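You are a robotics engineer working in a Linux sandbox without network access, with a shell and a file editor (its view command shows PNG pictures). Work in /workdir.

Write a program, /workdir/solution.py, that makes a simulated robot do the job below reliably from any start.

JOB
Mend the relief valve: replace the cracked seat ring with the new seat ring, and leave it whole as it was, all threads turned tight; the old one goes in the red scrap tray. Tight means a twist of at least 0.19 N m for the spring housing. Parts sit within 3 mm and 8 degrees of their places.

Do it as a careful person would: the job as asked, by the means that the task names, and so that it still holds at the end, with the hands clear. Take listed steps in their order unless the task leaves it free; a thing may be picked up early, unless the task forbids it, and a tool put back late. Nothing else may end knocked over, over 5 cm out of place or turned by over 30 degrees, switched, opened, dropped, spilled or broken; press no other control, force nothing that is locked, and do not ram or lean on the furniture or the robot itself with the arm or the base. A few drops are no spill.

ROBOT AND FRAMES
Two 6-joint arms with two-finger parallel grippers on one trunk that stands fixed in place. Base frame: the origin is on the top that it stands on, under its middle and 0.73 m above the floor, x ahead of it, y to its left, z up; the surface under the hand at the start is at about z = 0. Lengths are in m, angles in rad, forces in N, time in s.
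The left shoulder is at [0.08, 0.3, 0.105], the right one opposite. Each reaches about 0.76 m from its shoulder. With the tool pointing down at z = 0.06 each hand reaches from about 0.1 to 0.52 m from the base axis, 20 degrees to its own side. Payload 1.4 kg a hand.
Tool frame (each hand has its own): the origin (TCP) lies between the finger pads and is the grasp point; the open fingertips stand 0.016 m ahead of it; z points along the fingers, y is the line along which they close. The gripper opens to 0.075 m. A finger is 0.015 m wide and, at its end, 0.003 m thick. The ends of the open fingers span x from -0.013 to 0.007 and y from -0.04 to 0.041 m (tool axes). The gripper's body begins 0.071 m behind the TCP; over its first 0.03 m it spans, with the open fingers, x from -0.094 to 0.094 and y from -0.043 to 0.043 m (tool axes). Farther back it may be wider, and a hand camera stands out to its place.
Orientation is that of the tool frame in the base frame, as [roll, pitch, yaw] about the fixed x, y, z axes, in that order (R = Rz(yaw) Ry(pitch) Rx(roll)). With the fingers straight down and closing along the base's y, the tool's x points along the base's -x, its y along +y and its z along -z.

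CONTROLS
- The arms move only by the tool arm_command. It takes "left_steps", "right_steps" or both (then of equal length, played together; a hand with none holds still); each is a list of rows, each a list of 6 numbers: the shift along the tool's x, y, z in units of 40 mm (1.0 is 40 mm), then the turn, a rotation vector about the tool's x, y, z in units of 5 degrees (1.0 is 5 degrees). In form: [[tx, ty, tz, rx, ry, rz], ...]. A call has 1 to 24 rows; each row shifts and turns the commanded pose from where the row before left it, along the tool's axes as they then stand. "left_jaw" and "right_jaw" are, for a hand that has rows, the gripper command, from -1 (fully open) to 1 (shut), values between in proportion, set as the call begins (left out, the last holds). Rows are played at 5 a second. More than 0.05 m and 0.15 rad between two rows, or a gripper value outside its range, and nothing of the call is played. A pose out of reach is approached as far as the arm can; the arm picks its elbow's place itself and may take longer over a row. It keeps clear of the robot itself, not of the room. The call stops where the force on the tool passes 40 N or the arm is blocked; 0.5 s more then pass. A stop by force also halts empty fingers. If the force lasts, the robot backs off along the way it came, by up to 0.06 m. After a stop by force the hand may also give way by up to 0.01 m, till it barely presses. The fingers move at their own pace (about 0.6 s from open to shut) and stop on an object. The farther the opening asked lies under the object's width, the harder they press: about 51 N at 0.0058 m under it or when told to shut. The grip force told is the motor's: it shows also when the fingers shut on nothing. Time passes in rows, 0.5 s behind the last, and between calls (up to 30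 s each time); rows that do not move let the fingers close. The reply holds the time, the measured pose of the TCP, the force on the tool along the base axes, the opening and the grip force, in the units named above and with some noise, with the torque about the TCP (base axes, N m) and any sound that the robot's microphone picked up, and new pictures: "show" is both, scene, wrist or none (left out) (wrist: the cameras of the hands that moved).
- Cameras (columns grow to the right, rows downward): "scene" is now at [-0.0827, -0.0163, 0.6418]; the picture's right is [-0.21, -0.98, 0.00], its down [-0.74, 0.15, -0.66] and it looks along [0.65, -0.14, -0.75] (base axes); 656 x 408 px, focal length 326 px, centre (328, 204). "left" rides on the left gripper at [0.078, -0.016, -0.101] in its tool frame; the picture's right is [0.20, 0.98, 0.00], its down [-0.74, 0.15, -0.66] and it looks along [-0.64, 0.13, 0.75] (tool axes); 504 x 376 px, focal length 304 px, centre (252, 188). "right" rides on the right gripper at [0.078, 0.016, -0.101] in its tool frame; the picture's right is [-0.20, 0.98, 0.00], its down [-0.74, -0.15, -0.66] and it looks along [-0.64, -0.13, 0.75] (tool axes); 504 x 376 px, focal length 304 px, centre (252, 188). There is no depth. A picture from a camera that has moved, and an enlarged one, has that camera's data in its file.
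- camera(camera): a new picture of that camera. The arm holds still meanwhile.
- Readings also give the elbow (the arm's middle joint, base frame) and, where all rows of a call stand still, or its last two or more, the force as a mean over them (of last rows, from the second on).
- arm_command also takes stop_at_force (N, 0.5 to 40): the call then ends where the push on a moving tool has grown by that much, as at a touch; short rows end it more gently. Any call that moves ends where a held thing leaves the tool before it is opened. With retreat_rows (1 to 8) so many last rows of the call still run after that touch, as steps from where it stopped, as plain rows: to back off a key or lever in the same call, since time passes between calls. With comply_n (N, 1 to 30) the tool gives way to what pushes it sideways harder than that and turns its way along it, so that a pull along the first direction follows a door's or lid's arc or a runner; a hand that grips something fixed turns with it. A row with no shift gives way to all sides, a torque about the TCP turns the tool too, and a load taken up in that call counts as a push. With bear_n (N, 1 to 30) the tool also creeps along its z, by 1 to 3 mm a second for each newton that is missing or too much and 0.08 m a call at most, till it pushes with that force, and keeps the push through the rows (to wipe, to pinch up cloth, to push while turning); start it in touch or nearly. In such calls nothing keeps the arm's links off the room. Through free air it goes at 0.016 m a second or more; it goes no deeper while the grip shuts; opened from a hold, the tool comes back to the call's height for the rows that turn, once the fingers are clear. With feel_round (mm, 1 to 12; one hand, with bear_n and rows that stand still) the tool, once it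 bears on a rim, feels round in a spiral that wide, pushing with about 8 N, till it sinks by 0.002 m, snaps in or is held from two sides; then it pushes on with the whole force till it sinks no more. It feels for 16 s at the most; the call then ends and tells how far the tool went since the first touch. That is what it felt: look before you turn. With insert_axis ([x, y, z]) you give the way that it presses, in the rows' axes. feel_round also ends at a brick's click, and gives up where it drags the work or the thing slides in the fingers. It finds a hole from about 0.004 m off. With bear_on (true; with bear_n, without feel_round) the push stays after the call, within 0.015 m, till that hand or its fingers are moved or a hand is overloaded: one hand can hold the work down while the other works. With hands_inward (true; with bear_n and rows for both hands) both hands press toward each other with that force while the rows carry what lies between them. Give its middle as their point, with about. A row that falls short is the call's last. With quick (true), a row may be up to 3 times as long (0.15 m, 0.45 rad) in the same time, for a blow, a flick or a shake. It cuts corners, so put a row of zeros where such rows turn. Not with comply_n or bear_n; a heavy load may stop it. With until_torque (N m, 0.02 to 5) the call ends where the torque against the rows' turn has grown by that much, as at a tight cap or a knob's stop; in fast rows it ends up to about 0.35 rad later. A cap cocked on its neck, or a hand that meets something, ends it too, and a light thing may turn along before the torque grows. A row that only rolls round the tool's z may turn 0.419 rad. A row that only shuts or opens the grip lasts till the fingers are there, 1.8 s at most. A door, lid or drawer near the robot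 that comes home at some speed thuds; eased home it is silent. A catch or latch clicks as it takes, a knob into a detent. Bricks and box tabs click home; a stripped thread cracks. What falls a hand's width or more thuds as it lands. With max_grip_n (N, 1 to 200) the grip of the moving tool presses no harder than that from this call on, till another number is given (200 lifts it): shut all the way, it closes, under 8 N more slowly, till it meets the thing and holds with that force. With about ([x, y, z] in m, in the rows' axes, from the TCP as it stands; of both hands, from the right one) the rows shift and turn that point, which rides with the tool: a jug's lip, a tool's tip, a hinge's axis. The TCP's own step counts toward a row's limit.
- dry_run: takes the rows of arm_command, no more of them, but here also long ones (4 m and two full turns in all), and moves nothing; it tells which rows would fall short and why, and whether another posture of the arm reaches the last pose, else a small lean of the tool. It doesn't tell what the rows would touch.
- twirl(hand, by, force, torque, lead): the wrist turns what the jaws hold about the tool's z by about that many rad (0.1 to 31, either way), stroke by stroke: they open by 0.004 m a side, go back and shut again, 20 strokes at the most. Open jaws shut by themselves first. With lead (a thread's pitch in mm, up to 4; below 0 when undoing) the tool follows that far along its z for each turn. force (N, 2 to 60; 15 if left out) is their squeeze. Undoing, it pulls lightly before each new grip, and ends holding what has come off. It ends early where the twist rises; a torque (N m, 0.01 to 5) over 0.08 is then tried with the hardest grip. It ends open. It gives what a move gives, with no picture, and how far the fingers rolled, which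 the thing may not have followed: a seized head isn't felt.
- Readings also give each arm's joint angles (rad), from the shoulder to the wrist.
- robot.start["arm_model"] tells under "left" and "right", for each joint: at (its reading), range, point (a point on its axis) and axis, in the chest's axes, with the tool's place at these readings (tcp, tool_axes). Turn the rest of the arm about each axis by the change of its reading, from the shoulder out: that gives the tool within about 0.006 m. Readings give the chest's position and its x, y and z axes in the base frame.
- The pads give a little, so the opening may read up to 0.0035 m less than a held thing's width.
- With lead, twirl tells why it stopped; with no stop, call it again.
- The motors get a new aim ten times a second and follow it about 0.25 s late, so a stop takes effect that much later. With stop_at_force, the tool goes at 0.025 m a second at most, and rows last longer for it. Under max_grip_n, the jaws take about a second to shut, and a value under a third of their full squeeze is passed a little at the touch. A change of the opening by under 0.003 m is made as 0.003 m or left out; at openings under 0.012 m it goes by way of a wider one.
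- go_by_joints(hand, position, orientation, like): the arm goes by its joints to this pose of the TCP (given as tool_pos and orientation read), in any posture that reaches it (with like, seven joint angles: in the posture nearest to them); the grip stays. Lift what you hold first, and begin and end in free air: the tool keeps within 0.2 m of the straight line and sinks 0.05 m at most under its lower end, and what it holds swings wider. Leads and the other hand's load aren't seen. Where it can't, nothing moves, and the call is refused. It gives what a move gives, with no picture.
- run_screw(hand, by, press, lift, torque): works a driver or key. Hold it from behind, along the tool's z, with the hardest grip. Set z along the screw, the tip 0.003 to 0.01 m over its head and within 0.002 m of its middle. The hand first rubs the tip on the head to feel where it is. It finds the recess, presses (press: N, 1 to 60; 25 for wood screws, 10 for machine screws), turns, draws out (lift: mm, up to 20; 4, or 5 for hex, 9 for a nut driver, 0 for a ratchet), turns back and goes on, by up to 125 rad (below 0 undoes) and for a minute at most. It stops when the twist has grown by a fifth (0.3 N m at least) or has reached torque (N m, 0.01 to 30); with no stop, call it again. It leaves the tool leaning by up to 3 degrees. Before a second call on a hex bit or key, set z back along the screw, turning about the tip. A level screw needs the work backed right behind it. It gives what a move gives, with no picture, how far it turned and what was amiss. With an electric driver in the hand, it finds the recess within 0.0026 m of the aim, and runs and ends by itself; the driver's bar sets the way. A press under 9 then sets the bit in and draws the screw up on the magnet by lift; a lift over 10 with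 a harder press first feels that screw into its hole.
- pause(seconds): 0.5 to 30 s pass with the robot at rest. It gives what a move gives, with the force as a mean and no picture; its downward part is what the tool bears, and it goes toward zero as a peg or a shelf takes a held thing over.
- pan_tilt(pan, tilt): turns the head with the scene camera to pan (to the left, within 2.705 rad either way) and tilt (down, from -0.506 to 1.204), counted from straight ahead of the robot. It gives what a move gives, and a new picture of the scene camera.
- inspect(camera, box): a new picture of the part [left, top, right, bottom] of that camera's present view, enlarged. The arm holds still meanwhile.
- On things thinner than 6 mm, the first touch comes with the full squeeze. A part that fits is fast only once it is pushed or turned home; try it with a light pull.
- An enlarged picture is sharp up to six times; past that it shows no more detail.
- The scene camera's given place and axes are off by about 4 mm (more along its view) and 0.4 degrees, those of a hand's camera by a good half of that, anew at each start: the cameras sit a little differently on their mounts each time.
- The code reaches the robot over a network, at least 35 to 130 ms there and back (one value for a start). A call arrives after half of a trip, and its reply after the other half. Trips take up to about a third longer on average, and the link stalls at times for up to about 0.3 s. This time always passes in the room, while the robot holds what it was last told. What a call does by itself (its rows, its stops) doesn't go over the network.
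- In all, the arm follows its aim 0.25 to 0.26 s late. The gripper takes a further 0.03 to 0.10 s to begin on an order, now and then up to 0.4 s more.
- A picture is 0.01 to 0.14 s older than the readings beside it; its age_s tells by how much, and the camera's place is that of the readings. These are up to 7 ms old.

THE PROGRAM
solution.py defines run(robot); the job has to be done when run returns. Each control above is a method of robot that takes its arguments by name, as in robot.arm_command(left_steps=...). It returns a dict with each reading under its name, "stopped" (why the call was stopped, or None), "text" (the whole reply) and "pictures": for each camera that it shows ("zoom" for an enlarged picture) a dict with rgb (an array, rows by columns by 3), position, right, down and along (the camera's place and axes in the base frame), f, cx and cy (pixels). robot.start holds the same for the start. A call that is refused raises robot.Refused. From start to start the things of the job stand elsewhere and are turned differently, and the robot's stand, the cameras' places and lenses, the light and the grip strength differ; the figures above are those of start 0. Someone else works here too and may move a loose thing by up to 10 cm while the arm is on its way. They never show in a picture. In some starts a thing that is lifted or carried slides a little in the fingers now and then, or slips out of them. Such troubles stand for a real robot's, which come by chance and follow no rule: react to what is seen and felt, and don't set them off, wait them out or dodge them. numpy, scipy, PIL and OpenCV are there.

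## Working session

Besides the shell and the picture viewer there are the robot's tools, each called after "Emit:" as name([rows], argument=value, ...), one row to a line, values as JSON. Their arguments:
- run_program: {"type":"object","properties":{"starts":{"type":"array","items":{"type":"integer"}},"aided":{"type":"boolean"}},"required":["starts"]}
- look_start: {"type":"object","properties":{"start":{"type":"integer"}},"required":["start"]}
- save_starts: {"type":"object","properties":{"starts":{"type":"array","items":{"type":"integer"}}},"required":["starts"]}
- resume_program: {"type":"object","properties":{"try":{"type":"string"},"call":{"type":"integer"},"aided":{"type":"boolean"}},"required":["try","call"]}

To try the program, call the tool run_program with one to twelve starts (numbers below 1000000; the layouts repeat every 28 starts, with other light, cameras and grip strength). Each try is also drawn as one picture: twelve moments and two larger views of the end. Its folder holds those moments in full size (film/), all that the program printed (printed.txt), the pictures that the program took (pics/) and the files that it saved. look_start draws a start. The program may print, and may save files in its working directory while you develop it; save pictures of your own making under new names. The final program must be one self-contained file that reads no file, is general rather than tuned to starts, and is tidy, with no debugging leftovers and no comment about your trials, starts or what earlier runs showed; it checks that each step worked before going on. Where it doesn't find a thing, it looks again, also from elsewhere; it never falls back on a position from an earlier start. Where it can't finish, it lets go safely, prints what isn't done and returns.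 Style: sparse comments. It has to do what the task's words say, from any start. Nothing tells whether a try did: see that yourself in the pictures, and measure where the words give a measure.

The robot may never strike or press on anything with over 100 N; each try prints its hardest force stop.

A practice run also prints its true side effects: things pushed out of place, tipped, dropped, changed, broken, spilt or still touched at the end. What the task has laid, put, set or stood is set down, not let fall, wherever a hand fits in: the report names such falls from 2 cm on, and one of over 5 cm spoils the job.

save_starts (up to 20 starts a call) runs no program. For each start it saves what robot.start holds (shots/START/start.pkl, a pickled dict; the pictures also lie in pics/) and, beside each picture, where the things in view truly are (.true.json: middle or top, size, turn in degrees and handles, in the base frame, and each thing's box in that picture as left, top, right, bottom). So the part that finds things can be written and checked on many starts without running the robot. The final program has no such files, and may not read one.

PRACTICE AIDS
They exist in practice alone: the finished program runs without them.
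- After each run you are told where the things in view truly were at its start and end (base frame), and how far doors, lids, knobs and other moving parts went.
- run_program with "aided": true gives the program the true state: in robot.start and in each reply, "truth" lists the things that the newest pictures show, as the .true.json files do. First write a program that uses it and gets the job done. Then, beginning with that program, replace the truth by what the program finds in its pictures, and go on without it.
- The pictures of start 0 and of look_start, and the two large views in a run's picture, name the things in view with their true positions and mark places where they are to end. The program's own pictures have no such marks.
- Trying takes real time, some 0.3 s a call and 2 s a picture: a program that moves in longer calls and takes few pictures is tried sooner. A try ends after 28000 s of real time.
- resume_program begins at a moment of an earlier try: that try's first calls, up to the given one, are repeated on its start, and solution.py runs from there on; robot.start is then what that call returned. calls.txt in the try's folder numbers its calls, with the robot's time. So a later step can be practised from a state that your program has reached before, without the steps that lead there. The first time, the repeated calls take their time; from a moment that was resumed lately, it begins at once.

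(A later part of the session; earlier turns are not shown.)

```bash
cd /workdir && cat motion.py
```

```text
from collections import namedtuple
from contextlib import suppress
from itertools import islice, product

import cv2
import numpy as np
from numpy.linalg import inv, norm
from scipy.ndimage import distance_transform_edt, gaussian_filter
from scipy.spatial import ConvexHull
from scipy.spatial.transform import Rotation

UP = np.array([0.0, 0.0, 1.0])


class Trouble(Exception):
    pass


def rot(v):
    return cv2.Rodrigues(np.asarray(v, float))[0]


def frame(p, R=np.eye(3)):
    T = np.eye(4)
    T[:3, :3], T[:3, 3] = R, p
    return T


def apply(T, points):
    return np.asarray(points) @ T[:3, :3].T + T[:3, 3]


def twist(A, B):
    return np.r_[B[:3, 3] - A[:3, 3], Rotation.from_matrix(B[:3, :3] @ A[:3, :3].T).as_rotvec()]


def nudged(T, step):
    step = np.r_[step, np.zeros(6 - len(step))]
    return frame(T[:3, 3] + step[:3], rot(step[3:]) @ T[:3, :3])


def raised(T, by):
    return nudged(T, by * UP)


def turned(T, angle, about):
    about = np.r_[about[:2], 0]
    return frame(about, rot(angle * UP)) @ frame(-about) @ T


def tool(point, heading, lean, at=(0, 0, 0)):
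    """Tool pose that leans toward the heading and has its own point `at` on the given point."""
    return frame(point, rot([0, 0, heading]) @ rot([0, -lean, 0]) @ np.diag([-1.0, 1.0, -1.0])) @ frame(-np.array(at))


class Arm:
    """Kinematics with a model of the readings' errors, and moves that allow for sag and friction."""
    JOINTS = [0, 1, 3, 4, 5, 6]
    STIFFNESS = np.array([80.0, 80.0, 80.0, 10.0, 10.0, 10.0])
    ROW_UNITS, RESOLUTION = np.repeat([0.04, np.radians(5)], 3), np.repeat([1e-4, np.radians(0.01)], 3)
    DRAG, REACH_DRAG = np.array([4.3, 2.0, 9.5, 9.0, 7.3, 5.7]) * 1e-3, np.eye(6)[1] * 0.027

    def __init__(self, robot, name):
        self.robot, self.name = robot, name
        model, chest = robot.start["arm_model"][name], np.array(robot.start["chest position"])
        self.zero, self.limits, self.points, self.axes = (
            np.array(model[k])[self.JOINTS] for k in ("at", "range", "point", "axis"))
        self.points = self.points + chest
        self.axes /= norm(self.axes, axis=1)[:, None]
        self.home = frame(model["tcp"] + chest, Rotation.from_matrix(np.transpose(model["tool_axes"])).as_matrix())
        self.base = self.points[0, :2]
        self.offsets, self.shift, self.load = np.zeros(6), np.zeros(3), 0.0
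        self.read(robot.start)
        self.aim = self.chain(self.q)[0]

    def read(self, reply):
        self.reply = reply
        R = Rotation.from_euler("xyz", reply[self.name + "_orientation"]).as_matrix()
        self.q = np.array(reply[self.name + "_joint angles"])[self.JOINTS]
        self.agree(frame(reply[self.name + "_tool_pos"], R))
        self.opening = reply[self.name + "_opening"]

    def agree(self, told):
        """Sharpens the joint angles with a reading of the tool's pose."""
        T, J = self.chain(self.q)
        weighted = J.T * np.repeat([100.0, 6.0], 3)
        self.q = self.q + np.linalg.solve(weighted @ J + np.eye(6), weighted @ twist(T, told))

    def chain(self, q):
        R, t, axes, points = np.eye(3), np.zeros(3), [], []
        for axis, point, angle in zip(self.axes, self.points, q - self.zero):
            axes.append(R @ axis)
            points.append(R @ point + t)
            R = R @ rot(axis * angle)
            t = points[-1] - R @ point
        T = frame(t, R) @ self.home
        return T, np.vstack([np.cross(axes, T[:3, 3] - points).T, np.transpose(axes)])

    def forward(self, q):
        T, J = self.chain(q + self.offsets)
        return frame(self.shift) @ T, J

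    @property
    def pose(self):
        return self.forward(self.q)[0]

    def solve(self, T, q=None):
        """Joint angles for a pose, and their distance from the nearest joint limit."""
        if q is None:
            q = self.zero + np.eye(6)[0] * self.axes[0, 2] * self.bearing(T[:3, 3])
        for _ in range(25):
            now, J = self.forward(q)
            miss = twist(now, T)
            if np.abs(miss).max() < 1e-5:
                return q, min((q - self.limits[:, 0]).min(), (self.limits[:, 1] - q).min())
            step = np.linalg.solve(J.T @ J + 1e-6 * np.eye(6), J.T @ miss)
            q = q + step * min(1.0, 0.5 / np.abs(step).max())
        return q, -1.0

    def bearing(self, p):
        return np.arctan2(p[1] - self.base[1], p[0] - self.base[0])

    def reachable(self, T):
        """The pose, leant outward as far as the arm needs to get there."""
        bearing = self.bearing(T[:3, 3])
        for lean in np.arange(8) * 0.08:
            leant = nudged(T, [0, 0, 0, lean * np.sin(bearing), -lean * np.cos(bearing), 0])
            if self.solve(leant)[1] > 0.04:
                break
        return leant

    def play(self, rows, jaw=None, **options):
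        if jaw is not None:
            options[self.name + "_jaw"] = float(np.clip(1 - jaw / 0.0375, -1, 1))
        for first in range(0, len(rows), 24):
            self.read(self.robot.arm_command(**{self.name + "_steps": rows[first:first + 24]}, **options))
            if self.reply["stopped"]:
                self.aim = self.chain(self.q)[0]
                return False
        return True

    def send(self, aims, **options):
        """Sets the motors' aim to one posture after another, in whole steps of the robot's resolution."""
        rows = []
        for T in (self.chain(aim)[0] for aim in aims):
            step = twist(self.aim, T)
            for left in range(int(max(norm(step[:3]) / 0.048, norm(step[3:]) / 0.148)) + 1, 0, -1):
                step = (twist(self.aim, T).reshape(2, 3) @ self.aim[:3, :3]).ravel() / left
                step = np.rint(step / self.RESOLUTION) * self.RESOLUTION
                self.aim = self.aim @ frame(step[:3], rot(step[3:]))
                rows.append((step / self.ROW_UNITS).round(6).tolist())
        return self.play(rows, **options)

    def lead(self, q, way):
        """How far the motors' aim has to lie past a posture to move each joint its way, or (0) to rest."""
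        lever = self.chain(q)[1][2]
        return self.load * lever / self.STIFFNESS + way * (self.DRAG + np.abs(lever[1]) * self.REACH_DRAG)

    def follow(self, path, **options):
        q, way, aims = self.q, np.zeros(6), []
        for posture in path:
            moving = np.abs(posture - q) > 7e-4
            way, q = np.where(moving, np.sign(posture - q), way), np.where(moving, posture, q)
            aims.append(q + self.lead(q, way))
        return self.send(aims, **options)

    def rest(self):
        self.follow([self.q])

    def route(self, goals, step, turn):
        """Postures through the goals; the way curves round the arm's base."""
        path, T = [self.q], self.pose
        for goal in goals:
            swing = self.bearing(goal[:3, 3]) - self.bearing(T[:3, 3])
            way, whole = twist(T, turned(goal, -swing, self.base)), twist(T, goal)
            n = int(max(norm(whole[:3]) / step, norm(whole[3:]) / turn)) + 1
            for s in np.arange(1, n + 1) / n:
                q, margin = self.solve(turned(nudged(T, way * s), swing * s, self.base), path[-1])
                if margin < -0.15:
                    raise Trouble(f"the {self.name} arm cannot reach where it has to go")
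                path.append(np.clip(q, self.limits[:, 0] + 0.015, self.limits[:, 1] - 0.015))
            T = goal
        return path[1:]

    def move(self, *goals, step=0.025, turn=0.1, **options):
        return self.follow(self.route(goals, step, turn), **options)

    def settle(self, goal, within=0.001):
        for _ in range(4):
            miss = twist(self.pose, goal)
            if norm(miss[:3]) < within and norm(miss[3:]) < 10 * within:
                break
            self.move(goal)

    def point_slopes(self, at):
        T, J = self.forward(self.q)
        return J[:3] + np.cross(J[3:].T, T[:3, :3] @ at).T

    def inch(self, at, target, within=0.0004):
        """Brings a point of the tool to a target with shoulder and wrist alone; friction holds the other joints."""
        joints, push, rest = [1, 3, 4], np.zeros(6), self.q
        for _ in range(14):
            slopes, turn = self.point_slopes(at)[:, joints], np.zeros(6)
            miss = target - apply(self.pose, at)
            need = np.linalg.solve(slopes, miss)
            turn[joints] = need * (np.abs(need) * norm(slopes, axis=0) > within * np.array([3, 1, 1]))
            if norm(miss[:2]) < within and abs(miss[2]) < 3 * within or not turn.any():
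                break
            before, way = self.q, np.sign(turn)
            rest = np.where(np.isin(range(6), joints), before, rest)
            if not self.send([rest + 0.8 * turn + self.lead(before, way) + push]):
                break
            push[joints] += 0.4 * (0.8 * turn - (self.q - before))[joints]

    def sink(self, at, depth, **options):
        """Lowers a point of the tool with the shoulder alone."""
        step = -np.eye(6)[1] * depth / self.point_slopes(at)[2, 1]
        rows = int(abs(depth) / 0.004) + 1
        return self.follow([self.q + step * (i + 1) / rows for i in range(rows)], **options)

    def stir(self, at, radius, depth):
        """Leads a point of the tool round a spiral with the wrist, while the shoulder presses it down."""
        slopes, shares = self.point_slopes(at), np.linspace(0, 1, 24)
        spiral = radius * np.minimum(0.3 + shares, 1) * np.array([np.cos(6 * np.pi * shares), np.sin(6 * np.pi * shares)])
        path = np.tile(self.q - np.eye(6)[1] * depth / slopes[2, 1], (len(shares), 1))
        path[:, 3:5] += np.linalg.solve(slopes[:2, 3:5], spiral).T
        return self.follow(path)

    def jaws(self, opening, force=200):
        self.play([[0.0] * 6] * (6 if opening == 0 else 2), jaw=opening, max_grip_n=force)
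```

```bash
cd /workdir && cat vision.py
```

```text
from motion import *

ANY, MAT, BRASS, RED, WHITE, DARK, BLUE = range(7)
CUES = np.array([[0, 0, 0], [-1, 1, 0], [0.3, 0.3, -0.7], [0.8, -0.8, 0], [0.5, -0.5, 0.6],
                 [-0.2, -0.2, -0.2], [-0.7, 0, 0.7]], np.float32)


class View:
    def __init__(self, picture):
        axes = np.column_stack([picture[k] for k in ("right", "down", "along")])
        self.pose = frame(picture["position"], Rotation.from_matrix(axes).as_matrix())
        self.f, self.centre = picture["f"], np.array([picture["cx"], picture["cy"]]) - 0.5
        self.rgb = np.asarray(picture["rgb"], np.float32)
        self.size = np.array(self.rgb.shape[1::-1])

    @property
    def eye(self):
        return self.pose[:3, 3]

    def project(self, points):
        local = (points - self.eye) @ self.pose[:3, :3]
        return self.centre + self.f * local[..., :2] / np.maximum(local[..., 2:], 1e-3)

    def hit(self, pixels, z):
        xy = (np.asarray(pixels, float) - self.centre) / self.f
        rays = np.concatenate([xy, np.ones_like(xy[..., :1])], -1) @ self.pose[:3, :3].T
        return self.eye + rays * (z - self.eye[2]) / np.minimum(rays[..., 2:], -1e-3)

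    def shows(self, pixels, margin=2):
        return ((pixels >= margin) & (pixels <= self.size - 1 - margin)).all(-1)


def hidden(points, eye, solids):
    """Which points a stack of coaxial cylinders (radius, low, high) hides from the eye."""
    out = np.zeros(len(points), bool)
    ray = eye - points
    for radius, low, high in solids:
        ends = (np.array([low + 2e-4, high - 2e-4]) - points[:, 2:]) / (ray[:, 2:] + 1e-9)
        first, last = np.clip(ends.min(1), 0, 1), np.clip(ends.max(1), 0, 1)
        nearest = np.clip(-(points[:, :2] * ray[:, :2]).sum(1) / (ray[:, :2] ** 2).sum(1), first, last)
        gap = np.linalg.norm(points[:, :2] + nearest[:, None] * ray[:, :2], axis=1)
        out |= (last > first) & (gap < radius - 2e-4)
    return out


class Shape:
    """A turned part as seen: its edges as points, tangents, inward directions and colour cues."""

    def __init__(self, solids=(), walls=(), rims=(), lines=None):
        self.solids, self.walls, self.rims, self.lines = list(solids), list(walls), list(rims), lines

    def topped(self, other, z):
        return Shape(self.solids + [(r, a + z, b + z) for r, a, b in other.solids],
                     self.walls + [(r, a + z, b + z, cue) for r, a, b, cue in other.walls],
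                     self.rims + [(r, a + z, *rest) for r, a, *rest in other.rims], self.lines)

    def edges(self, eye):
        parts = list(self.lines(eye)) if self.lines else []
        facing, distance = np.arctan2(eye[1], eye[0]), np.hypot(*eye[:2])
        for radius, low, high, cue in self.walls:
            for side in (-1, 1):
                angle = facing + side * np.arccos(min(radius / distance, 1.0))
                out = np.array([np.cos(angle), np.sin(angle), 0])
                heights = np.linspace(low, high, int((high - low) / 0.0015) + 3)[1:-1, None]
                parts.append((radius * out + heights * UP, UP, -out, cue))
        for radius, z, inward, span, cue in self.rims:
            angles = facing + np.radians(np.linspace(*span, int(radius * (span[1] - span[0]) / 0.09) + 2))
            out = np.column_stack([np.cos(angles), np.sin(angles), 0 * angles])
            parts.append((radius * out + z * UP, np.cross(UP, out), inward[0] * out + inward[1] * UP, cue))
        points, tangents, inward = (np.vstack([np.broadcast_to(p[k], p[0].shape) for p in parts]) for k in range(3))
        cues = np.concatenate([np.full(len(p[0]), p[3]) for p in parts])
        seen = ~hidden(points, eye, self.solids)
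        return points[seen], tangents[seen], inward[seen], cues[seen]


def plate_outline(eye):
    half, bevel = np.array([0.045, 0.06, 0.006]) - PLATE_BEVEL, PLATE_BEVEL
    for axis in (0, 1):
        for side in (-1, 1):
            out, along = side * np.eye(3)[axis], np.eye(3)[1 - axis]
            near = eye @ out > half[axis] + bevel
            core = half[axis] * out + (0.006 + (-1 if near else 1) * half[2]) * UP
            normal = np.cross(along, eye - core)
            normal *= np.sign(normal @ (out - UP if near else out + UP)) / np.linalg.norm(normal)
            spots = np.linspace(-1, 1, 40)[:, None] * (half[1 - axis] - 0.003)
            yield core + bevel * normal + spots * along, along, normal, MAT


PLATE_BEVEL = 0.002
NEAR, ALL, FAR = (-75, 75), (-178, 178), (95, 265)
IN, OUT, ABOVE, BELOW = (-1, 0), (1, 0), (0, 1), (0, -1)


class Outline:
    """The edges of a shape at a pose, as one view should show them."""

    def __init__(self, view, shape, pose, blockers=()):
        inverse = np.linalg.inv(pose)
        points, tangents, inward, cues = shape.edges(apply(inverse, view.eye))
        points, tangents, inward = apply(pose, points), tangents @ pose[:3, :3].T, inward @ pose[:3, :3].T
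        pixels = view.project(points)
        keep = view.shows(pixels)
        for blocker in blockers:
            keep &= ~blocker(points, view.eye)
        points, tangents, inward, self.cues, self.pixels = (a[keep] for a in (points, tangents, inward, cues, pixels))
        slopes = np.stack([view.project(points + 1e-5 * e) - self.pixels for e in np.eye(3)], -1) / 1e-5
        along = np.einsum("nij,nj->ni", slopes, tangents)
        self.along = along / (np.linalg.norm(along, axis=1, keepdims=True) + 1e-9)
        across = self.along[:, ::-1] * [1, -1]
        self.across = across * np.where(np.einsum("ni,nij,nj->n", across, slopes, inward) < 0, -1, 1)[:, None]
        lever = points - pose[:3, 3]
        self.shift, self.slide = (np.hstack([g, np.cross(lever, g)]) for g in (
            np.einsum("ni,nij->nj", d, slopes) for d in (self.across, self.along)))
        self.view = view

    def response(self, cell, reach, width):
        """Edge strength on a small grid round each point; the first axis runs across the edge."""
        rgb = cv2.GaussianBlur(self.view.rgb, (0, 0), max(0.6 * cell, 0.7))
        a, b = np.arange(-reach - 1, reach + 2) * cell, np.arange(-width, width + 1) * cell
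        at = (self.pixels[:, None, None] + a[:, None, None] * self.across[:, None, None]
              + b[:, None] * self.along[:, None, None]).astype(np.float32)
        flat = at.reshape(len(at), -1, 2)
        patch = cv2.remap(rgb, flat, None, cv2.INTER_LINEAR, borderMode=cv2.BORDER_REPLICATE).reshape(*at.shape[:3], 3)
        step = (patch[:, 2:] - patch[:, :-2]) * (110 / self.view.rgb.mean())
        signed = np.maximum(np.einsum("nabc,nc->nab", step, CUES[self.cues]), 0)
        return np.where((self.cues == ANY)[:, None, None], 0.4 * np.linalg.norm(step, axis=-1), signed)


def search(view, shape, pose, spread, blockers=()):
    """Rough pose, from random trials within the spread (a matrix of twists, one a column)."""
    rng = np.random.default_rng(0)
    for scale in (1.0, 0.35):
        outline = Outline(view, shape, pose, blockers)
        if len(outline.cues) < 12:
            break
        shift, slide = outline.shift @ spread * scale, outline.slide @ spread * scale
        cell = max(np.median(np.sqrt((shift ** 2 + slide ** 2).sum(1))) * 2.4 / 22, 0.8)
        strength = outline.response(cell, 22, 22)
        strength = strength / (strength + 12) * np.where(outline.cues == ANY, 0.4, 1.0)[:, None, None]
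        index = np.arange(len(shift))[:, None]
        trials = rng.normal(size=(spread.shape[1], 4000))
        for blur, jitter in ((1.6, 0.25), (1.2, 0.15), (0.8, 0.08), (0.5, 0.04), (0.5, 0)):
            field = gaussian_filter(strength, (0, blur, 0))
            a, b = (np.clip(np.rint(g @ trials / cell).astype(int) + 22, 0, 44) for g in (shift, slide))
            score = field[index, a, b].mean(0) - 0.003 * (trials ** 2).sum(0)
            best = trials[:, np.argsort(-score)[:40]]
            trials = np.hstack([best, np.repeat(best, 40, 1) + jitter * rng.normal(size=(len(best), 1600))])
        pose = nudged(pose, spread @ best[:, 0] * scale)
    return pose


def refine(view, shape, pose, prior, spread, blockers=()):
    """Pose fitted to the nearest edges, and the share of the outline that lies on one."""
    unspread = np.linalg.pinv(spread)
    for widths in ((2.5, 1.8), (1.5, 1.0), (1.0, 0.8, 0.8)):
        outline = Outline(view, shape, pose, blockers)
        if len(outline.cues) < 12:
            return pose, 0.0, None
        strength, shift = outline.response(1.0, 8, 1).mean(2), outline.shift @ spread
        before, peak, after = strength[:, :-2], strength[:, 1:-1], strength[:, 2:]
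        spots = np.arange(-7, 8) + np.clip(0.5 * (after - before) / np.maximum(2 * peak - before - after, 1e-6), -0.5, 0.5)
        worth = (peak > before) * (peak >= after) * peak ** 2 / (peak ** 2 + 25)
        strayed = unspread @ twist(prior, pose)
        step = np.zeros(spread.shape[1])
        for width in widths:
            for _ in range(3):
                pull = worth * np.exp(-0.5 * ((spots - (shift @ step)[:, None]) / width) ** 2)
                weight = pull.sum(1) / (pull.sum(1) + 0.15)
                goal = (pull * spots).sum(1) / (pull.sum(1) + 1e-9)
                pulled = shift.T * weight / 2.0 ** 2
                step = np.linalg.solve(pulled @ shift + np.eye(len(step)), pulled @ goal - strayed)
        pose = nudged(pose, spread @ step)
    return pose, float((pull.sum(1) > 0.2).mean()), (outline.shift.T * weight / 2.0 ** 2) @ outline.shift


def loose(shift, tilt=0.0, turn=0.0):
    sizes = np.r_[np.broadcast_to(shift, 3), tilt, tilt, turn]
    return np.diag(sizes)[:, sizes > 0]


def fit(view, shape, pose, spread, blockers=()):
    return refine(view, shape, search(view, shape, pose, spread, blockers), pose, spread, blockers)


def ring_shape(cue):
    return Shape(solids=[(0.0124, 0, 0.0115)], walls=[(0.01255, 0.001, 0.011, cue)],
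                 rims=[(0.01255, 0.0007, ABOVE, NEAR, cue), (0.0123, 0.012, IN, FAR, cue),
                       (0.0072, 0.012, OUT, NEAR, ANY), (0.0066, 0.0117, OUT, FAR, ANY)])


BODY = Shape(solids=[(0.0212, 0.012, 0.049)], walls=[(0.0213, 0.040, 0.049, BRASS)], lines=plate_outline)
BOSS = BODY.topped(Shape(solids=[(0.016, 0.05, 0.062)], walls=[(0.01696, 0.052, 0.060, ANY)],
                         rims=[(0.02144, 0.04927, ABOVE, NEAR, ANY), (0.01665, 0.05, ABOVE, NEAR, ANY),
                               (0.01613, 0.062, IN, ALL, ANY)]), 0)
HOUSING = Shape(solids=[(0.0212, 0, 0.012), (0.0203, 0.012, 0.067), (0.022, 0.067, 0.087)],
                walls=[(0.0213, 0.001, 0.011, BRASS), (0.0204, 0.018, 0.029, BRASS), (0.0207, 0.032, 0.051, RED),
                       (0.0204, 0.054, 0.061, BRASS), (0.0222, 0.069, 0.086, BRASS)],
                rims=[(0.0207, 0.0306, ABOVE, NEAR, RED), (0.0207, 0.0524, BELOW, NEAR, RED),
                      (0.020, 0.0913, IN, (115, 245), BRASS)])
TOPPLED = HOUSING.topped(Shape(rims=[(0.0213, 0.0003, ABOVE, NEAR, BRASS), (0.0213, 0.0003, IN, FAR, BRASS),
                                     (0.0200, 0.0913, BELOW, NEAR, BRASS)]), 0)
STACK = Shape(solids=[(0.0139, 0, 0.0064), (0.0128, 0.007, 0.0124), (0.011, 0.013, 0.048), (0.0128, 0.048, 0.054),
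                      (0.0066, 0.054, 0.0625)],
              walls=[(0.014, 0.0005, 0.006, ANY), (0.0129, 0.0075, 0.012, BRASS), (0.0129, 0.048, 0.054, DARK),
                     (0.00675, 0.054, 0.0625, DARK)],
              rims=[(0.014, -0.0002, ABOVE, NEAR, ANY), (0.014, 0.0064, BELOW, NEAR, ANY),
                    (0.0129, 0.00704, ABOVE, NEAR, BRASS), (0.0129, 0.0124, BELOW, NEAR, ANY)])
NEW_RING, OLD_RING = ring_shape(WHITE), ring_shape(ANY)
SHOULDER, SEAT, SEAT_TOP, THREAD_START, LABEL = 0.05, 0.062, 0.074, 0.056, 0.0415
CLOSED = BODY.topped(HOUSING, SHOULDER)

FINGER_EDGES = np.array([[[5, 0, 15.7], [-4.8, 0, 15.2]], [[-5.5, 0, 14.8], [-13.5, 0, 6.5]],
                         [[5.6, 3, 15.5], [5.55, 5.5, 1.8]], [[5.55, 5.5, 1.8], [3.8, 8.5, -7.1]]]) / 1000


def finger_shape(opening):
    def lines(eye):
        for side in (-1, 1):
            for k, (a, b) in enumerate((FINGER_EDGES + [0, opening / 2, 0]) * [1, side, 1]):
                yield np.linspace(a, b, 14)[1:-1], b - a, np.array([0, side if k < 2 else -side, 0]), DARK
    return Shape(lines=lines)


FINGER_HULL = np.array([[5, 0, 16], [-5, 0, 15.5], [5.6, 3, 16], [-5, 3, 15.5], [14, 3, -62], [14, 25, -62],
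                        [-55, 0, -40], [-55, 0, -62], [-30, 25, -62]]) / 1000
PALM = np.array([[x, y, z] for x in (-0.05, 0.018) for y in (-0.08, 0.08) for z in (-0.09, -0.071)])


def convex_blocker(corners):
    planes = ConvexHull(corners).equations

    def blocks(points, eye):
        height, slope = points @ planes[:, :3].T + planes[:, 3], (eye - points) @ planes[:, :3].T + 1e-12
        cross = -height / slope
        return np.where(slope < 0, cross, 0).max(1) < np.where(slope > 0, cross, 1).min(1)
    return blocks


def shape_blocker(shape, pose):
    return lambda points, eye: hidden(apply(inv(pose), points), apply(inv(pose), eye), shape.solids)


def around(pose, radius, low, high):
    return apply(pose, [[radius * np.cos(a), radius * np.sin(a), z] for a in np.arange(8) * np.pi / 4 for z in (low, high)])


def take(robot, camera, lens, points=None):
    """A picture, enlarged round the given points."""
    if points is None:
        return View(robot.camera(camera=camera)["pictures"][camera])
    pixels = lens.project(points)
    low, high = np.clip(pixels.min(0), 0, lens.size), np.clip(pixels.max(0), 0, lens.size)
    size = lens.size * max(((high - low) / lens.size).max(), 1 / 6)
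    low = np.clip((low + high - size) / 2, 0, lens.size - size)
    high = low + size
    return View(robot.inspect(camera=camera, box=[int(v) for v in (*low, *high)])["pictures"]["zoom"])


class Hand(Arm):
    """An arm with its camera; each sight of the valve corrects the model of the arm."""

    def __init__(self, robot, name):
        super().__init__(robot, name)
        self.lens = View(robot.start["pictures"][name])
        self.mount = self.camera = inv(self.pose) @ self.lens.pose
        self.doubt = np.diag(np.r_[[0.03] * 6, 0.005, 0.005, 0.002] ** 2)
        self.sighted, self.part, self.held = self.q, None, None

    @property
    def carried(self):
        return self.pose @ self.held

    def holds(self):
        return abs(self.opening - self.part.width) < self.part.play

    def look(self, points=None):
        self.lens.pose = self.pose @ self.camera
        view = take(self.robot, self.name, self.lens, points)
        self.agree(view.pose @ inv(self.mount))
        view.pose = self.pose @ self.camera
        return view

    def fingers(self):
        hull = FINGER_HULL + [0, self.opening / 2, 0]
        return [convex_blocker(apply(self.pose, corners)) for corners in (hull, hull * [1, -1, 1], PALM)]

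    def find_fingers(self):
        reach = self.opening / 2 + 0.015
        view = self.look(apply(self.pose, [[0.008, y, z] for y in (-reach, reach) for z in (-0.015, 0.028)]))
        seen, support, _ = fit(view, finger_shape(self.opening), self.pose, loose(0.003))
        if support > 0.6:
            self.camera = inv(seen) @ view.pose
        return support > 0.6

    def slopes(self, point):
        T, J = self.forward(self.q)
        return np.vstack([np.hstack([J[:3] + np.cross(J[3:].T, point - T[:3, 3]).T, np.eye(3)]), np.pad(J[3:], ((0, 0), (0, 3)))])

    def sight(self, view, shape, pose, blockers=()):
        """Corrects the arm's model, and the view with it, from a thing whose pose is known."""
        drift = 0.002 + 0.004 * min(np.abs(self.q - self.sighted).max(), 1.0)
        doubt = self.doubt + np.diag(np.r_[[drift] * 6, [0.0005] * 3] ** 2)
        G = self.slopes(pose[:3, 3])
        seen, support, knowledge = fit(view, shape, pose, np.linalg.cholesky(G @ doubt @ G.T), [*self.fingers(), *blockers])
        if support < 0.55:
            return False
        true = pose @ inv(seen) @ self.pose
        H = self.slopes(true[:3, 3])
        for _ in range(3):
            step = doubt @ H.T @ np.linalg.solve(H @ doubt @ H.T, twist(self.pose, true))
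            self.offsets, self.shift = self.offsets + step[:6], self.shift + step[6:]
        self.doubt, self.sighted = inv(inv(doubt) + G.T @ knowledge @ G), self.q
        view.pose = self.pose @ self.camera
        return True


class Bench:
    """One view of the table, sorted by colour and laid out flat."""
    CELL, CORNER = 0.002, np.array([-0.02, -0.62])
    PLACES = np.stack(np.mgrid[:360, :700], -1) * CELL + CORNER

    def __init__(self, view):
        self.view = view
        rgb = cv2.GaussianBlur(view.rgb, (0, 0), 0.8) + 6
        green = (rgb[..., 1] > 1.07 * rgb[..., 0]) & (rgb[..., 1] > 1.04 * rgb[..., 2]) & (rgb[..., 1] > 50)
        tone = np.log(rgb / (np.median(rgb[green], 0) if green.mean() > 0.01 else rgb.mean() * np.array([0.9, 1.1, 0.92])))
        light = tone[..., 1]
        warm, cool = tone[..., 0] - light, tone[..., 2] - light
        self.mat = (np.abs(warm) < 0.075) & (np.abs(cool) < 0.09) & (light > -0.9) & (light < 0.35)
        self.red = (warm > 0.75) & (cool > -0.35)
        self.ruddy = (warm > 0.55) & (cool > -0.45)
        self.brass = (warm > 0.1) & (cool < -0.25)
        self.pale = (warm > 0.09) & (warm < 0.35) & (cool > -0.1) & (light > -0.1)
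        self.brown = (warm > 0.35) & (warm < 0.8) & (cool > -0.3) & (light < -0.25)

    def flat(self, mask, z, nearer=0.0):
        toward = self.view.eye[:2] - self.PLACES
        places = self.PLACES + nearer * toward / (norm(toward, axis=-1, keepdims=True) + 1e-9)
        pixels = self.view.project(np.dstack([places, np.full(places.shape[:2], z)]))
        return cv2.remap(mask.astype(np.float32), pixels.astype(np.float32), None, cv2.INTER_LINEAR)

    def share(self, layer, inner, outer):
        n = int(outer / self.CELL)
        distance = np.hypot(*np.mgrid[-n:n + 1, -n:n + 1]) * self.CELL
        kernel = ((distance >= inner) & (distance <= outer)).astype(np.float32)
        return cv2.filter2D(layer, -1, kernel / kernel.sum())

    def peaks(self, score, least, z):
        for _ in range(4):
            best = np.unravel_index(score.argmax(), score.shape)
            if score[best] < least:
                return
            yield frame([*self.PLACES[best], z])
            score = score * (norm(self.PLACES - self.PLACES[best], axis=-1) > 0.03)

    def housings(self, z):
        foot, top = (self.flat(self.brass, z + height) for height in (0.008, 0.088))
        cap = np.maximum(self.share(top, 0.008, 0.02) - self.share(top, 0.028, 0.04), 0)
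        label = self.share(self.flat(self.ruddy, z + LABEL, 0.02), 0, 0.008)
        return self.peaks(self.share(foot, 0, 0.014) * cap * (0.3 + label), 0.03, z)

    def labels(self):
        red, brass = self.flat(self.ruddy, 0.035), self.flat(self.brass, 0.035)
        between = self.share(brass, 0.016, 0.034) - self.share(brass, 0.06, 0.07)
        return self.peaks(self.share(red, 0, 0.012) * np.clip(between, 0, 0.4), 0.03, 0)

    def rings(self, colour, ground, z=0.0):
        ring, ground = self.flat(colour, z + 0.009), self.flat(ground, z + 0.006)
        score = self.share(ring, 0.006, 0.013) - self.share(ring, 0.02, 0.026)
        return self.peaks(score * self.share(ground, 0.02, 0.03), 0.1, z)

    def tray(self):
        red = self.flat(self.red, 0.035) * self.flat(self.red, 0.002)
        evidence = red - np.maximum(self.flat(self.mat, 0.035), self.flat(self.mat, 0.002))
        grid, best = np.stack(np.mgrid[-42:43, -42:43], -1) * self.CELL, (0.25, None)
        for yaw in np.arange(18) * np.pi / 18:
            kernel = (np.abs(grid @ rot(yaw * UP)[:2, :2]) < [0.065, 0.05]).all(-1).astype(np.float32)
            score = cv2.filter2D(evidence, -1, kernel / kernel.sum())
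            if score.max() > best[0]:
                best = score.max(), frame([*self.PLACES[score > score.max() - 0.005].mean(0), 0], rot(yaw * UP))
        return best[1]
```

```bash
cd /workdir && sed -n 1,400p job.py
```

```text
from vision import *

# z: its foot on the valve; at: the tool's point that goes on its axis, `hold` above its foot
Part = namedtuple("Part", "name shape z height at hold lean opening width play force weight")
CASE = Part("spring housing", HOUSING, THREAD_START, 0.093, (-0.002, 0, 0), 0.08, 0.45, 0.075, 0.044, 0.0025, 35, 3.0)
POPPET = Part("poppet and spring", STACK, SEAT_TOP, 0.063, (-0.002, 0, 0.0056), 0.0042, 0.6, 0.05, 0.027, 0.0012, 18, 1.0)
OLD = Part("cracked seat ring", OLD_RING, SEAT, 0.012, (0, 0, 0.012), 0.0078, 0.3, 0.042, 0.0241, 0.0018, 18, 0.0)
NEW = OLD._replace(name="new seat ring", shape=NEW_RING)
FALLEN = CASE._replace(shape=TOPPLED, hold=0.074, force=50)
PITCH = 0.0015 / (2 * np.pi)
SNUG, TIGHT = 0.2, 0.4


class Slipped(Trouble):
    pass


def grasp(part, foot, heading, lean):
    return tool(foot + part.hold * UP, heading, lean, part.at)


def backed(T, by):
    return T @ frame([0, 0, -by])


def tipped(middle, yaw, rise=0.0, gap=0.0):
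    """Pose of the housing with its label over a place, and its axis rising from the table by an angle."""
    R = rot(yaw * UP) @ rot([0, np.pi / 2 - rise, 0])
    return frame([*(middle[:2] - LABEL * R[:2, 2]), gap + 0.0218 * np.cos(rise)], R)


def best_fit(view, shape, poses, spread):
    return max((fit(view, shape, pose, spread)[:2] for pose in poses), key=lambda found: found[1])


def hand_spheres(hand, T, opening):
    half = opening / 2
    fingers = [[x, side * (half + y), z, r] for side in (-1, 1) for x, y, z, r in (
        (0, 0.0015, 0.011, 0.004), (-0.003, 0.004, 0, 0.008), (-0.009, 0.008, -0.022, 0.016), (-0.012, 0.013, -0.05, 0.026))]
    spheres = np.array(fingers + [[0, 0, -0.105, 0.043], [-0.06, 0, -0.105, 0.036], [0, 0, -0.17, 0.045],
                                  [*hand.camera[:3, 3], 0.025]])
    return apply(T, spheres[:, :3]), spheres[:, 3]


class Repair:
    def __init__(self, robot):
        self.robot = robot
        self.hands = [Hand(robot, "left"), Hand(robot, "right")]
        self.fitted, self.parked, self.ring = [OLD, POPPET, CASE], None, None
        self.foot, self.thread = SHOULDER, 4.25 * 2 * np.pi

    # Seeing

    def scene(self, points=None):
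        return take(self.robot, "scene", self.lens, points)

    def turn_head(self, pan, tilt):
        self.lens = View(self.robot.pan_tilt(pan=pan, tilt=tilt)["pictures"]["scene"])

    def at_valve(self, z):
        return self.valve[:3, 3] + z * UP

    @property
    def valve_top(self):
        return max([SEAT + 0.005] + [part.z + part.height for part in self.fitted])

    def find_valve(self):
        for self.gaze in ((0.1, 0.95), (0.5, 0.9), (-0.4, 0.9), (0.1, 0.6)):
            self.turn_head(*self.gaze)
            for spot in Bench(self.lens).housings(SHOULDER):
                spot = raised(spot, -SHOULDER)
                view = self.scene(around(spot, 0.095, 0, 0.13))
                guesses = [spot @ frame([0, 0, 0], rot(yaw * UP)) for yaw in np.arange(4) * np.pi / 4]
                pose, support = best_fit(view, CLOSED, guesses, loose([0.006, 0.006, 0], 0, 0.25))
                if support > 0.7:
                    self.valve = pose
                    self.main, self.helper = sorted(self.hands, key=lambda hand: norm(hand.base - pose[:2, 3]))
                    return
        raise Trouble("the valve is not in sight")

    def cameras(self):
        """The head's camera, then the main hand's from several places, then the head's turned aside."""
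        yield self.scene
        hand = self.main
        for swing in (0, -0.6, 0.6, -1.2):
            bearing = hand.bearing(self.at_valve(0)) - swing * np.sign(hand.base[1])
            goal = tool([*(hand.base + 0.23 * np.array([np.cos(bearing), np.sin(bearing)])), 0.17], bearing, 0.15)
            if self.room(hand, goal) > 0.01:
                self.travel(hand, goal, jaw=0.075)
                yield hand.look
        self.stand_by(hand)
        for pan in (-0.6, 0.6):
            self.turn_head(self.gaze[0] + pan, 1.1)
            yield self.scene

    def find(self, part, cameras):
        """Where the part stands or lies on the table, or None."""
        for camera in cameras:
            bench = Bench(camera())
            spots = bench.housings(0) if part is CASE else bench.rings(bench.pale if part is NEW else bench.brown, bench.mat)
            for spot in spots:
                view = camera(around(spot, 0.035, 0, part.height))
                pose, support, _ = fit(view, part.shape, spot, loose([0.004, 0.004, 0.001]))
                if support > 0.62:
                    return frame(pose[:3, 3] * [1, 1, 0])
            for spot in bench.labels() if part is CASE else ():
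                guesses = [tipped(spot[:3, 3], yaw) for yaw in np.arange(12) * np.pi / 6]
                pose, support = best_fit(camera(around(spot, 0.07, 0, 0.045)), TOPPLED, guesses, loose([0.007, 0.007, 0.001], 0, 0.2))
                if support > 0.68:
                    return pose

    def survey(self, part=None, pose=None):
        """Maps how far each place is from things on the table, leaving out one that is to be picked up."""
        self.turn_head(*self.gaze)
        bench = Bench(self.lens)
        free = bench.flat(bench.mat, 0) > 0.5
        if part:
            cells, behind = np.pad(Bench.PLACES.reshape(-1, 2), ((0, 0), (0, 1))), shape_blocker(part.shape, pose)
            covered = behind(cells, bench.view.eye) | behind(cells, pose[:3, 3] + UP)
            free |= distance_transform_edt(~covered.reshape(free.shape)) * Bench.CELL < 0.008
        free &= (np.abs((Bench.PLACES - self.valve[:2, 3]) @ self.valve[:2, :2]) > [0.045, 0.06]).any(-1)
        free = cv2.morphologyEx(free.astype(np.uint8), cv2.MORPH_CLOSE, np.ones((3, 3)))
        sheets = cv2.morphologyEx((bench.flat(bench.pale, 0) > 0.5).astype(np.uint8), cv2.MORPH_OPEN, np.ones((14, 14)))
        ahead = Bench.PLACES[..., 0] > self.valve[0, 3] + 0.05
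        self.gaps = [(distance_transform_edt(free) * Bench.CELL, 0.04),
                     (distance_transform_edt(~(ahead & (sheets > 0))) * Bench.CELL, 0.2)]

    def blockers(self):
        standing = [shape_blocker(part.shape, frame(self.at_valve(part.z))) for part in self.fitted]
        return standing + [shape_blocker(hand.part.shape, hand.carried) for hand in self.hands if hand.part]

    def sight_boss(self, hand, top=0.085):
        view = hand.look(around(self.valve, 0.05, 0.01, top))
        hand.sight(view, BOSS, self.valve, self.blockers())
        return view

    def see_held(self, hand, shift=0.002, tilt=0.04):
        """Finds how the part lies between the fingers, also if it has slid or swung."""
        pose, part, axes = hand.carried, hand.part, np.kron(np.eye(2), hand.pose[:3, :3])
        view = hand.look(around(pose, 0.03, -0.02, part.height + 0.005))
        seen, support, _ = fit(view, part.shape, pose, axes * [shift, 0.0005, shift, 0.008, tilt, 0.008], hand.fingers())
        if support < 0.7:
            slid, better, _ = fit(view, part.shape, raised(pose, -0.008), axes * [0.005, 0.001, 0.007, 0.01, 0.15, 0.01], hand.fingers())
            if better > support + 0.12:
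                seen, support = slid, better
        if support > 0.5:
            hand.held = inv(hand.pose) @ seen
        print("held", hand.held[:3, 3] * 1000, "axis", hand.held[:3, 2], "op %.1f" % (hand.opening * 1000))  #D
        return support > 0.5

    # Planning and moving

    def room(self, hand, T, opening=0.075, skip=()):
        """Least distance between the hand at a pose and anything else."""
        centres, radii = hand_spheres(hand, T, opening)
        cells = np.clip((centres[:, :2] - Bench.CORNER) / Bench.CELL, 0, np.array(Bench.PLACES.shape[:2]) - 1).astype(int)
        columns = [(gap[cells[:, 0], cells[:, 1]], top) for gap, top in self.gaps]
        posts = [(other.base, 0.075, 0.3) for other in self.hands] + [(np.zeros(2), 0.05, 0.6)]
        if "valve" not in skip:
            posts.append((self.valve[:2, 3], 0.024, self.valve_top))
        if self.parked is not None and CASE.name not in skip:
            posts.append((self.parked[:2, 3], 0.024, CASE.height))
        columns += [(np.maximum(norm(centres[:, :2] - at, axis=1) - radius, 0), top) for at, radius, top in posts]
        other = self.hands[hand is self.hands[0]]
        beside, sizes = hand_spheres(other, other.pose, other.opening)
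        return min(*((np.hypot(gap, np.maximum(centres[:, 2] - top, 0)) - radii).min() for gap, top in columns),
                   (norm(centres[:, None] - beside, axis=-1) - sizes - radii[:, None]).min() - 0.02,
                   (centres[8:, 2] - radii[8:]).min())

    def merit(self, hand, poses, **room):
        """How far a run of poses keeps from joint limits and obstacles: 1 will do, 3 is ample."""
        merit, q = 3, None
        for T in poses:
            q, margin = hand.solve(T, q)
            merit = min(merit, margin / 0.05, self.room(hand, T, **room) / 0.008)
            if merit < -1:
                break
        return merit

    def choose(self, hand, point, lean, poses, leans=(0,), turn=0.0, **room):
        """The best heading and lean for a set of poses at a point, and their merit."""
        best = (-np.inf,)
        for change in leans:
            for swing in np.linspace(-1.6, 1.6, 17):
                heading = hand.bearing(point) + swing
                cost = 0.25 * abs(swing - turn) + abs(change)
                if 3 - cost < best[0]:
                    continue
                merit = self.merit(hand, poses(heading, lean + change), **room)
                best = max(best, (merit - cost, merit, heading, lean + change))
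        print("choose", point, "swing %.2f lean %.2f merit %.1f" % (best[2] - hand.bearing(point), best[3], best[1]))  #D
        return best[2], best[3], best[1]

    def free_places(self, hand, near):
        """Places to set a part down, out of the way of the valve, the arms and the new ring, with their scores."""
        places = Bench.PLACES[::5, ::5].reshape(-1, 2)
        gap = np.minimum(self.gaps[0][0][::5, ::5].ravel(), 0.07)
        centre = self.valve[:2, 3]
        keep_off = [(centre + 0.13 * (other.base - centre) / norm(other.base - centre), 0.085) for other in self.hands]
        for at, distance in keep_off + [(centre, 0.14)] + ([] if self.ring is None else [(self.ring[:2, 3], 0.12)]):
            gap = np.minimum(gap, norm(places - at, axis=1) - distance + 0.07)
        reach = norm(places - hand.base, axis=1)
        score = gap - 0.1 * norm(places - near[:2], axis=1) - np.abs(reach - np.clip(reach, 0.27, 0.42))
        for _ in range(6):
            i = score.argmax()
            yield np.r_[places[i], 0], score[i]
            score = np.where(norm(places - places[i], axis=1) < 0.04, -np.inf, score)

    def check(self, hand):
        """Looks into a stop or a change of the grip; tells whether the last move ran to its end."""
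        stopped = hand.reply["stopped"]
        if stopped and not (hand.part and "left the tool" in stopped):
            raise Trouble(f"the {hand.name} arm was stopped: {stopped}")
        if hand.part and (stopped or not hand.holds()):
            hand.jaws(0, hand.part.force)
            if hand.opening < hand.part.width - 0.006:
                raise Slipped(f"the {hand.part.name} slipped out of the fingers")
            self.see_held(hand)
        return not stopped

    def go(self, hand, *goals, **options):
        for goal in goals:
            for _ in range(3):
                hand.move(goal, **options)
                if self.check(hand):
                    break

    def clear_height(self, hand):
        return max(self.valve_top, 0.11) + 0.03 + (max(hand.part.hold - 0.005, 0) if hand.part else 0)

    def travel(self, hand, goal, **options):
        height = self.clear_height(hand)
        high = [hand.reachable(raised(T, height - T[2, 3])) for T in (hand.pose, goal) if T[2, 3] < height - 0.01]
        self.go(hand, *high, goal, **options)

    def stand_by(self, hand, lean=0.45):
        outward = np.sign(hand.base[1])
        bearing = outward * max(outward * hand.bearing(self.at_valve(0)) + 0.95, 0)
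        place = [*(hand.base + 0.3 * np.array([np.cos(bearing), np.sin(bearing)])), self.clear_height(hand)]
        self.travel(hand, tool(place, bearing, lean))

    def prepare(self):
        self.find_valve()
        for hand in self.hands:
            if not hand.find_fingers():
                self.stand_by(hand, 0.2)
                hand.find_fingers()
            self.stand_by(hand)
        self.survey()
        self.ring = self.find(NEW, [self.scene])
        self.calibrate(self.helper, (0.0, 0.4))
        self.stand_by(self.helper)
        self.calibrate(self.main, (-0.7, 0.7, 0.0))
        self.plan_strokes()

    def calibrate(self, hand, turns):
        def poses(heading, lean):
            return [tool(self.at_valve(0.02), heading, lean, (-0.05, 0, 0.19))]
        seen = 0
        for turn in (*turns, -0.4, 1.0):
            heading, lean, _ = self.choose(hand, self.at_valve(0), 0.35, poses, (0, -0.2, 0.2, 0.35), turn)
            self.travel(hand, poses(heading, lean)[0])
            seen += hand.sight(hand.look(around(self.valve, 0.085, 0, 0.1)), CLOSED, self.valve)
            if seen == len(turns):
                return
        if not seen:
            raise Trouble(f"the {hand.name} camera does not find the valve")

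    # Taking and letting go

    def grip(self, hand, part, pose):
        hand.rest()
        hand.jaws(0, part.force)
        hand.part, hand.held = part, inv(hand.pose) @ pose
        hand.held[1, 3] = 0

    def lift(self, hand):
        """Lifts the gripped part a little; if it does not come along as it was taken, it is let go where it lay."""
        if hand.holds():
            self.see_held(hand, 0.001, 0.03)
            start, taken, lay = hand.pose, hand.held, hand.carried
            hand.load = hand.part.weight
            if not hand.move(raised(start, 0.014), step=0.003) or not hand.holds():
                hand.jaws(0, hand.part.force)
            self.see_held(hand)
            risen, slid = hand.carried[2, 3] - lay[2, 3], twist(taken, hand.held)
            print("lift", "risen %.1f" % (risen * 1000), "slid", slid * 1000, "op %.1f" % (hand.opening * 1000))  #D
            if hand.holds() and risen > 0.004 and norm(slid[:3]) < 0.003 + 0.1 * hand.part.hold and norm(slid[3:]) < 0.15:
                return True
            if hand.opening > 0.015:
                hand.move(raised(hand.pose, -risen if hand.holds() else start[2, 3] - hand.pose[2, 3]), step=0.003)
        self.release(hand)
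        return False

    def release(self, hand, back=0.045):
        opening, hand.part, hand.load = hand.part.opening, None, 0.0
        hand.rest()
        hand.jaws(opening)
        if back:
            self.go(hand, backed(hand.pose, back), step=0.012)

    def touch_down(self, hand, goal):
        """Lowers the hand from just over the goal till what it holds is borne."""
        for depth in (0.007, 0.013):
            self.go(hand, raised(goal, -depth), step=0.004)
            if hand.pose[2, 3] > goal[2, 3] - depth + 0.0035:
                break

    def close_in(self, hand, part, pose, goal):
        """Takes a part off the table, steering by the hand's camera; tells whether it came up."""
        self.travel(hand, backed(goal, 0.07), jaw=part.opening)
        for stage, doubt in enumerate((0.004, 0.002, 0.0015)):
            view = hand.look(around(pose, 0.025 + 3 * doubt, 0, part.height))
            spread = loose([doubt, doubt, 0.0015], 0, 15 * doubt * (part is FALLEN))
            seen, support, _ = fit(view, part.shape, pose, spread, [*hand.fingers(), shape_blocker(BOSS, self.valve), *self.blockers()])
            if support < (0.38 if stage else 0.5):
                self.go(hand, backed(hand.pose, 0.02 * stage))
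                return False
            pose, goal = seen, seen @ inv(pose) @ goal
            if stage < 2:
                self.go(hand, backed(goal, 0.028 * (1 - stage)), step=0.01)
        hand.inch(part.at, apply(goal, part.at), 0.0006 + 0.01 * part.hold)
        self.grip(hand, part, pose)
        return self.lift(hand)

    def pick_up(self, hand, part):
        pose = None if part is POPPET else self.find(part, self.cameras())
        if pose is None:
            raise Trouble(f"the {part.name} is lost")
        self.stand_by(hand)
        self.survey(part, pose)
        if pose[2, 2] < 0.5:
            self.stand_up(pose)
            return False
        if part is CASE:
            self.parked = pose

        def poses(heading, lean):
            T = grasp(part, pose[:3, 3], heading, lean)
            return [T, backed(T, 0.028), backed(T, 0.07), raised(T, 0.05 + part.hold)]
        lean, leans = (self.lean, (0,)) if part is CASE else (part.lean, (0, 0.15, -0.15, 0.3))
        heading, lean, _ = self.choose(hand, pose[:3, 3], lean, poses, leans, opening=part.opening, skip=[part.name])
        return self.close_in(hand, part, pose, poses(heading, lean)[0])

    def take_from_valve(self, hand, part):
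        foot = self.at_valve(part.z)

        def poses(heading, lean):
            T = grasp(part, foot, heading, lean)
            return [T, raised(T, 0.035), backed(T, 0.05)]
        self.survey()
        heading, lean, _ = self.choose(hand, foot, part.lean, poses, (0, 0.15, -0.15), opening=0.05, skip=["valve"])
        goal, _, before = poses(heading, lean)
        self.travel(hand, before, jaw=0.05)
        for stop in (raised(goal, 0.004), goal):
            self.sight_boss(hand)
            self.go(hand, stop)
        hand.inch(part.at, foot + part.hold * UP, 0.0006)
        for _ in range(3):
            self.grip(hand, part, frame(foot))
            if hand.opening < part.width + part.play:
                break
            self.release(hand, back=0)
            hand.sink(part.at, -0.0018)
        else:
            return False
        if hand.opening < 0.018:
            self.fitted.remove(part)
        self.sight_boss(hand)
        hand.held = inv(hand.pose) @ frame(foot)
        return self.lift(hand)

    def fetch(self, hand, part):
        for _ in range(8):
            if part not in self.fitted:
                if self.pick_up(hand, part):
                    self.parked = None if part is CASE else self.parked
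                    return
                self.stand_by(hand)
            elif self.unscrew(hand) if part is CASE else self.take_from_valve(hand, part):
                self.fitted.remove(part)
                return
        raise Trouble(f"the {part.name} cannot be got hold of")

    def may_be_on_valve(self, part):
        if part is not CASE:
            return part is POPPET or self.find(part, [self.scene]) is None
        guesses = [frame(self.at_valve(z)) for z in (THREAD_START, 0.068, 0.082)]
        seen, support = best_fit(self.scene(around(self.valve, 0.05, 0.03, 0.19)), HOUSING, guesses, loose([0.002, 0.002, 0.004], 0.04))
        self.foot = seen[2, 3] if seen[2, 3] > THREAD_START + 0.003 else THREAD_START
        return support > 0.6

    def transfer(self, hand, part, put, arrived=lambda: False):
        """Puts a part where it belongs; if it is lost on the way, it is sought and taken again."""
        for _ in range(6):
            if hand.part is not part:
                self.fetch(hand, part)
            try:
                return put(hand)
            except Slipped as slip:
```

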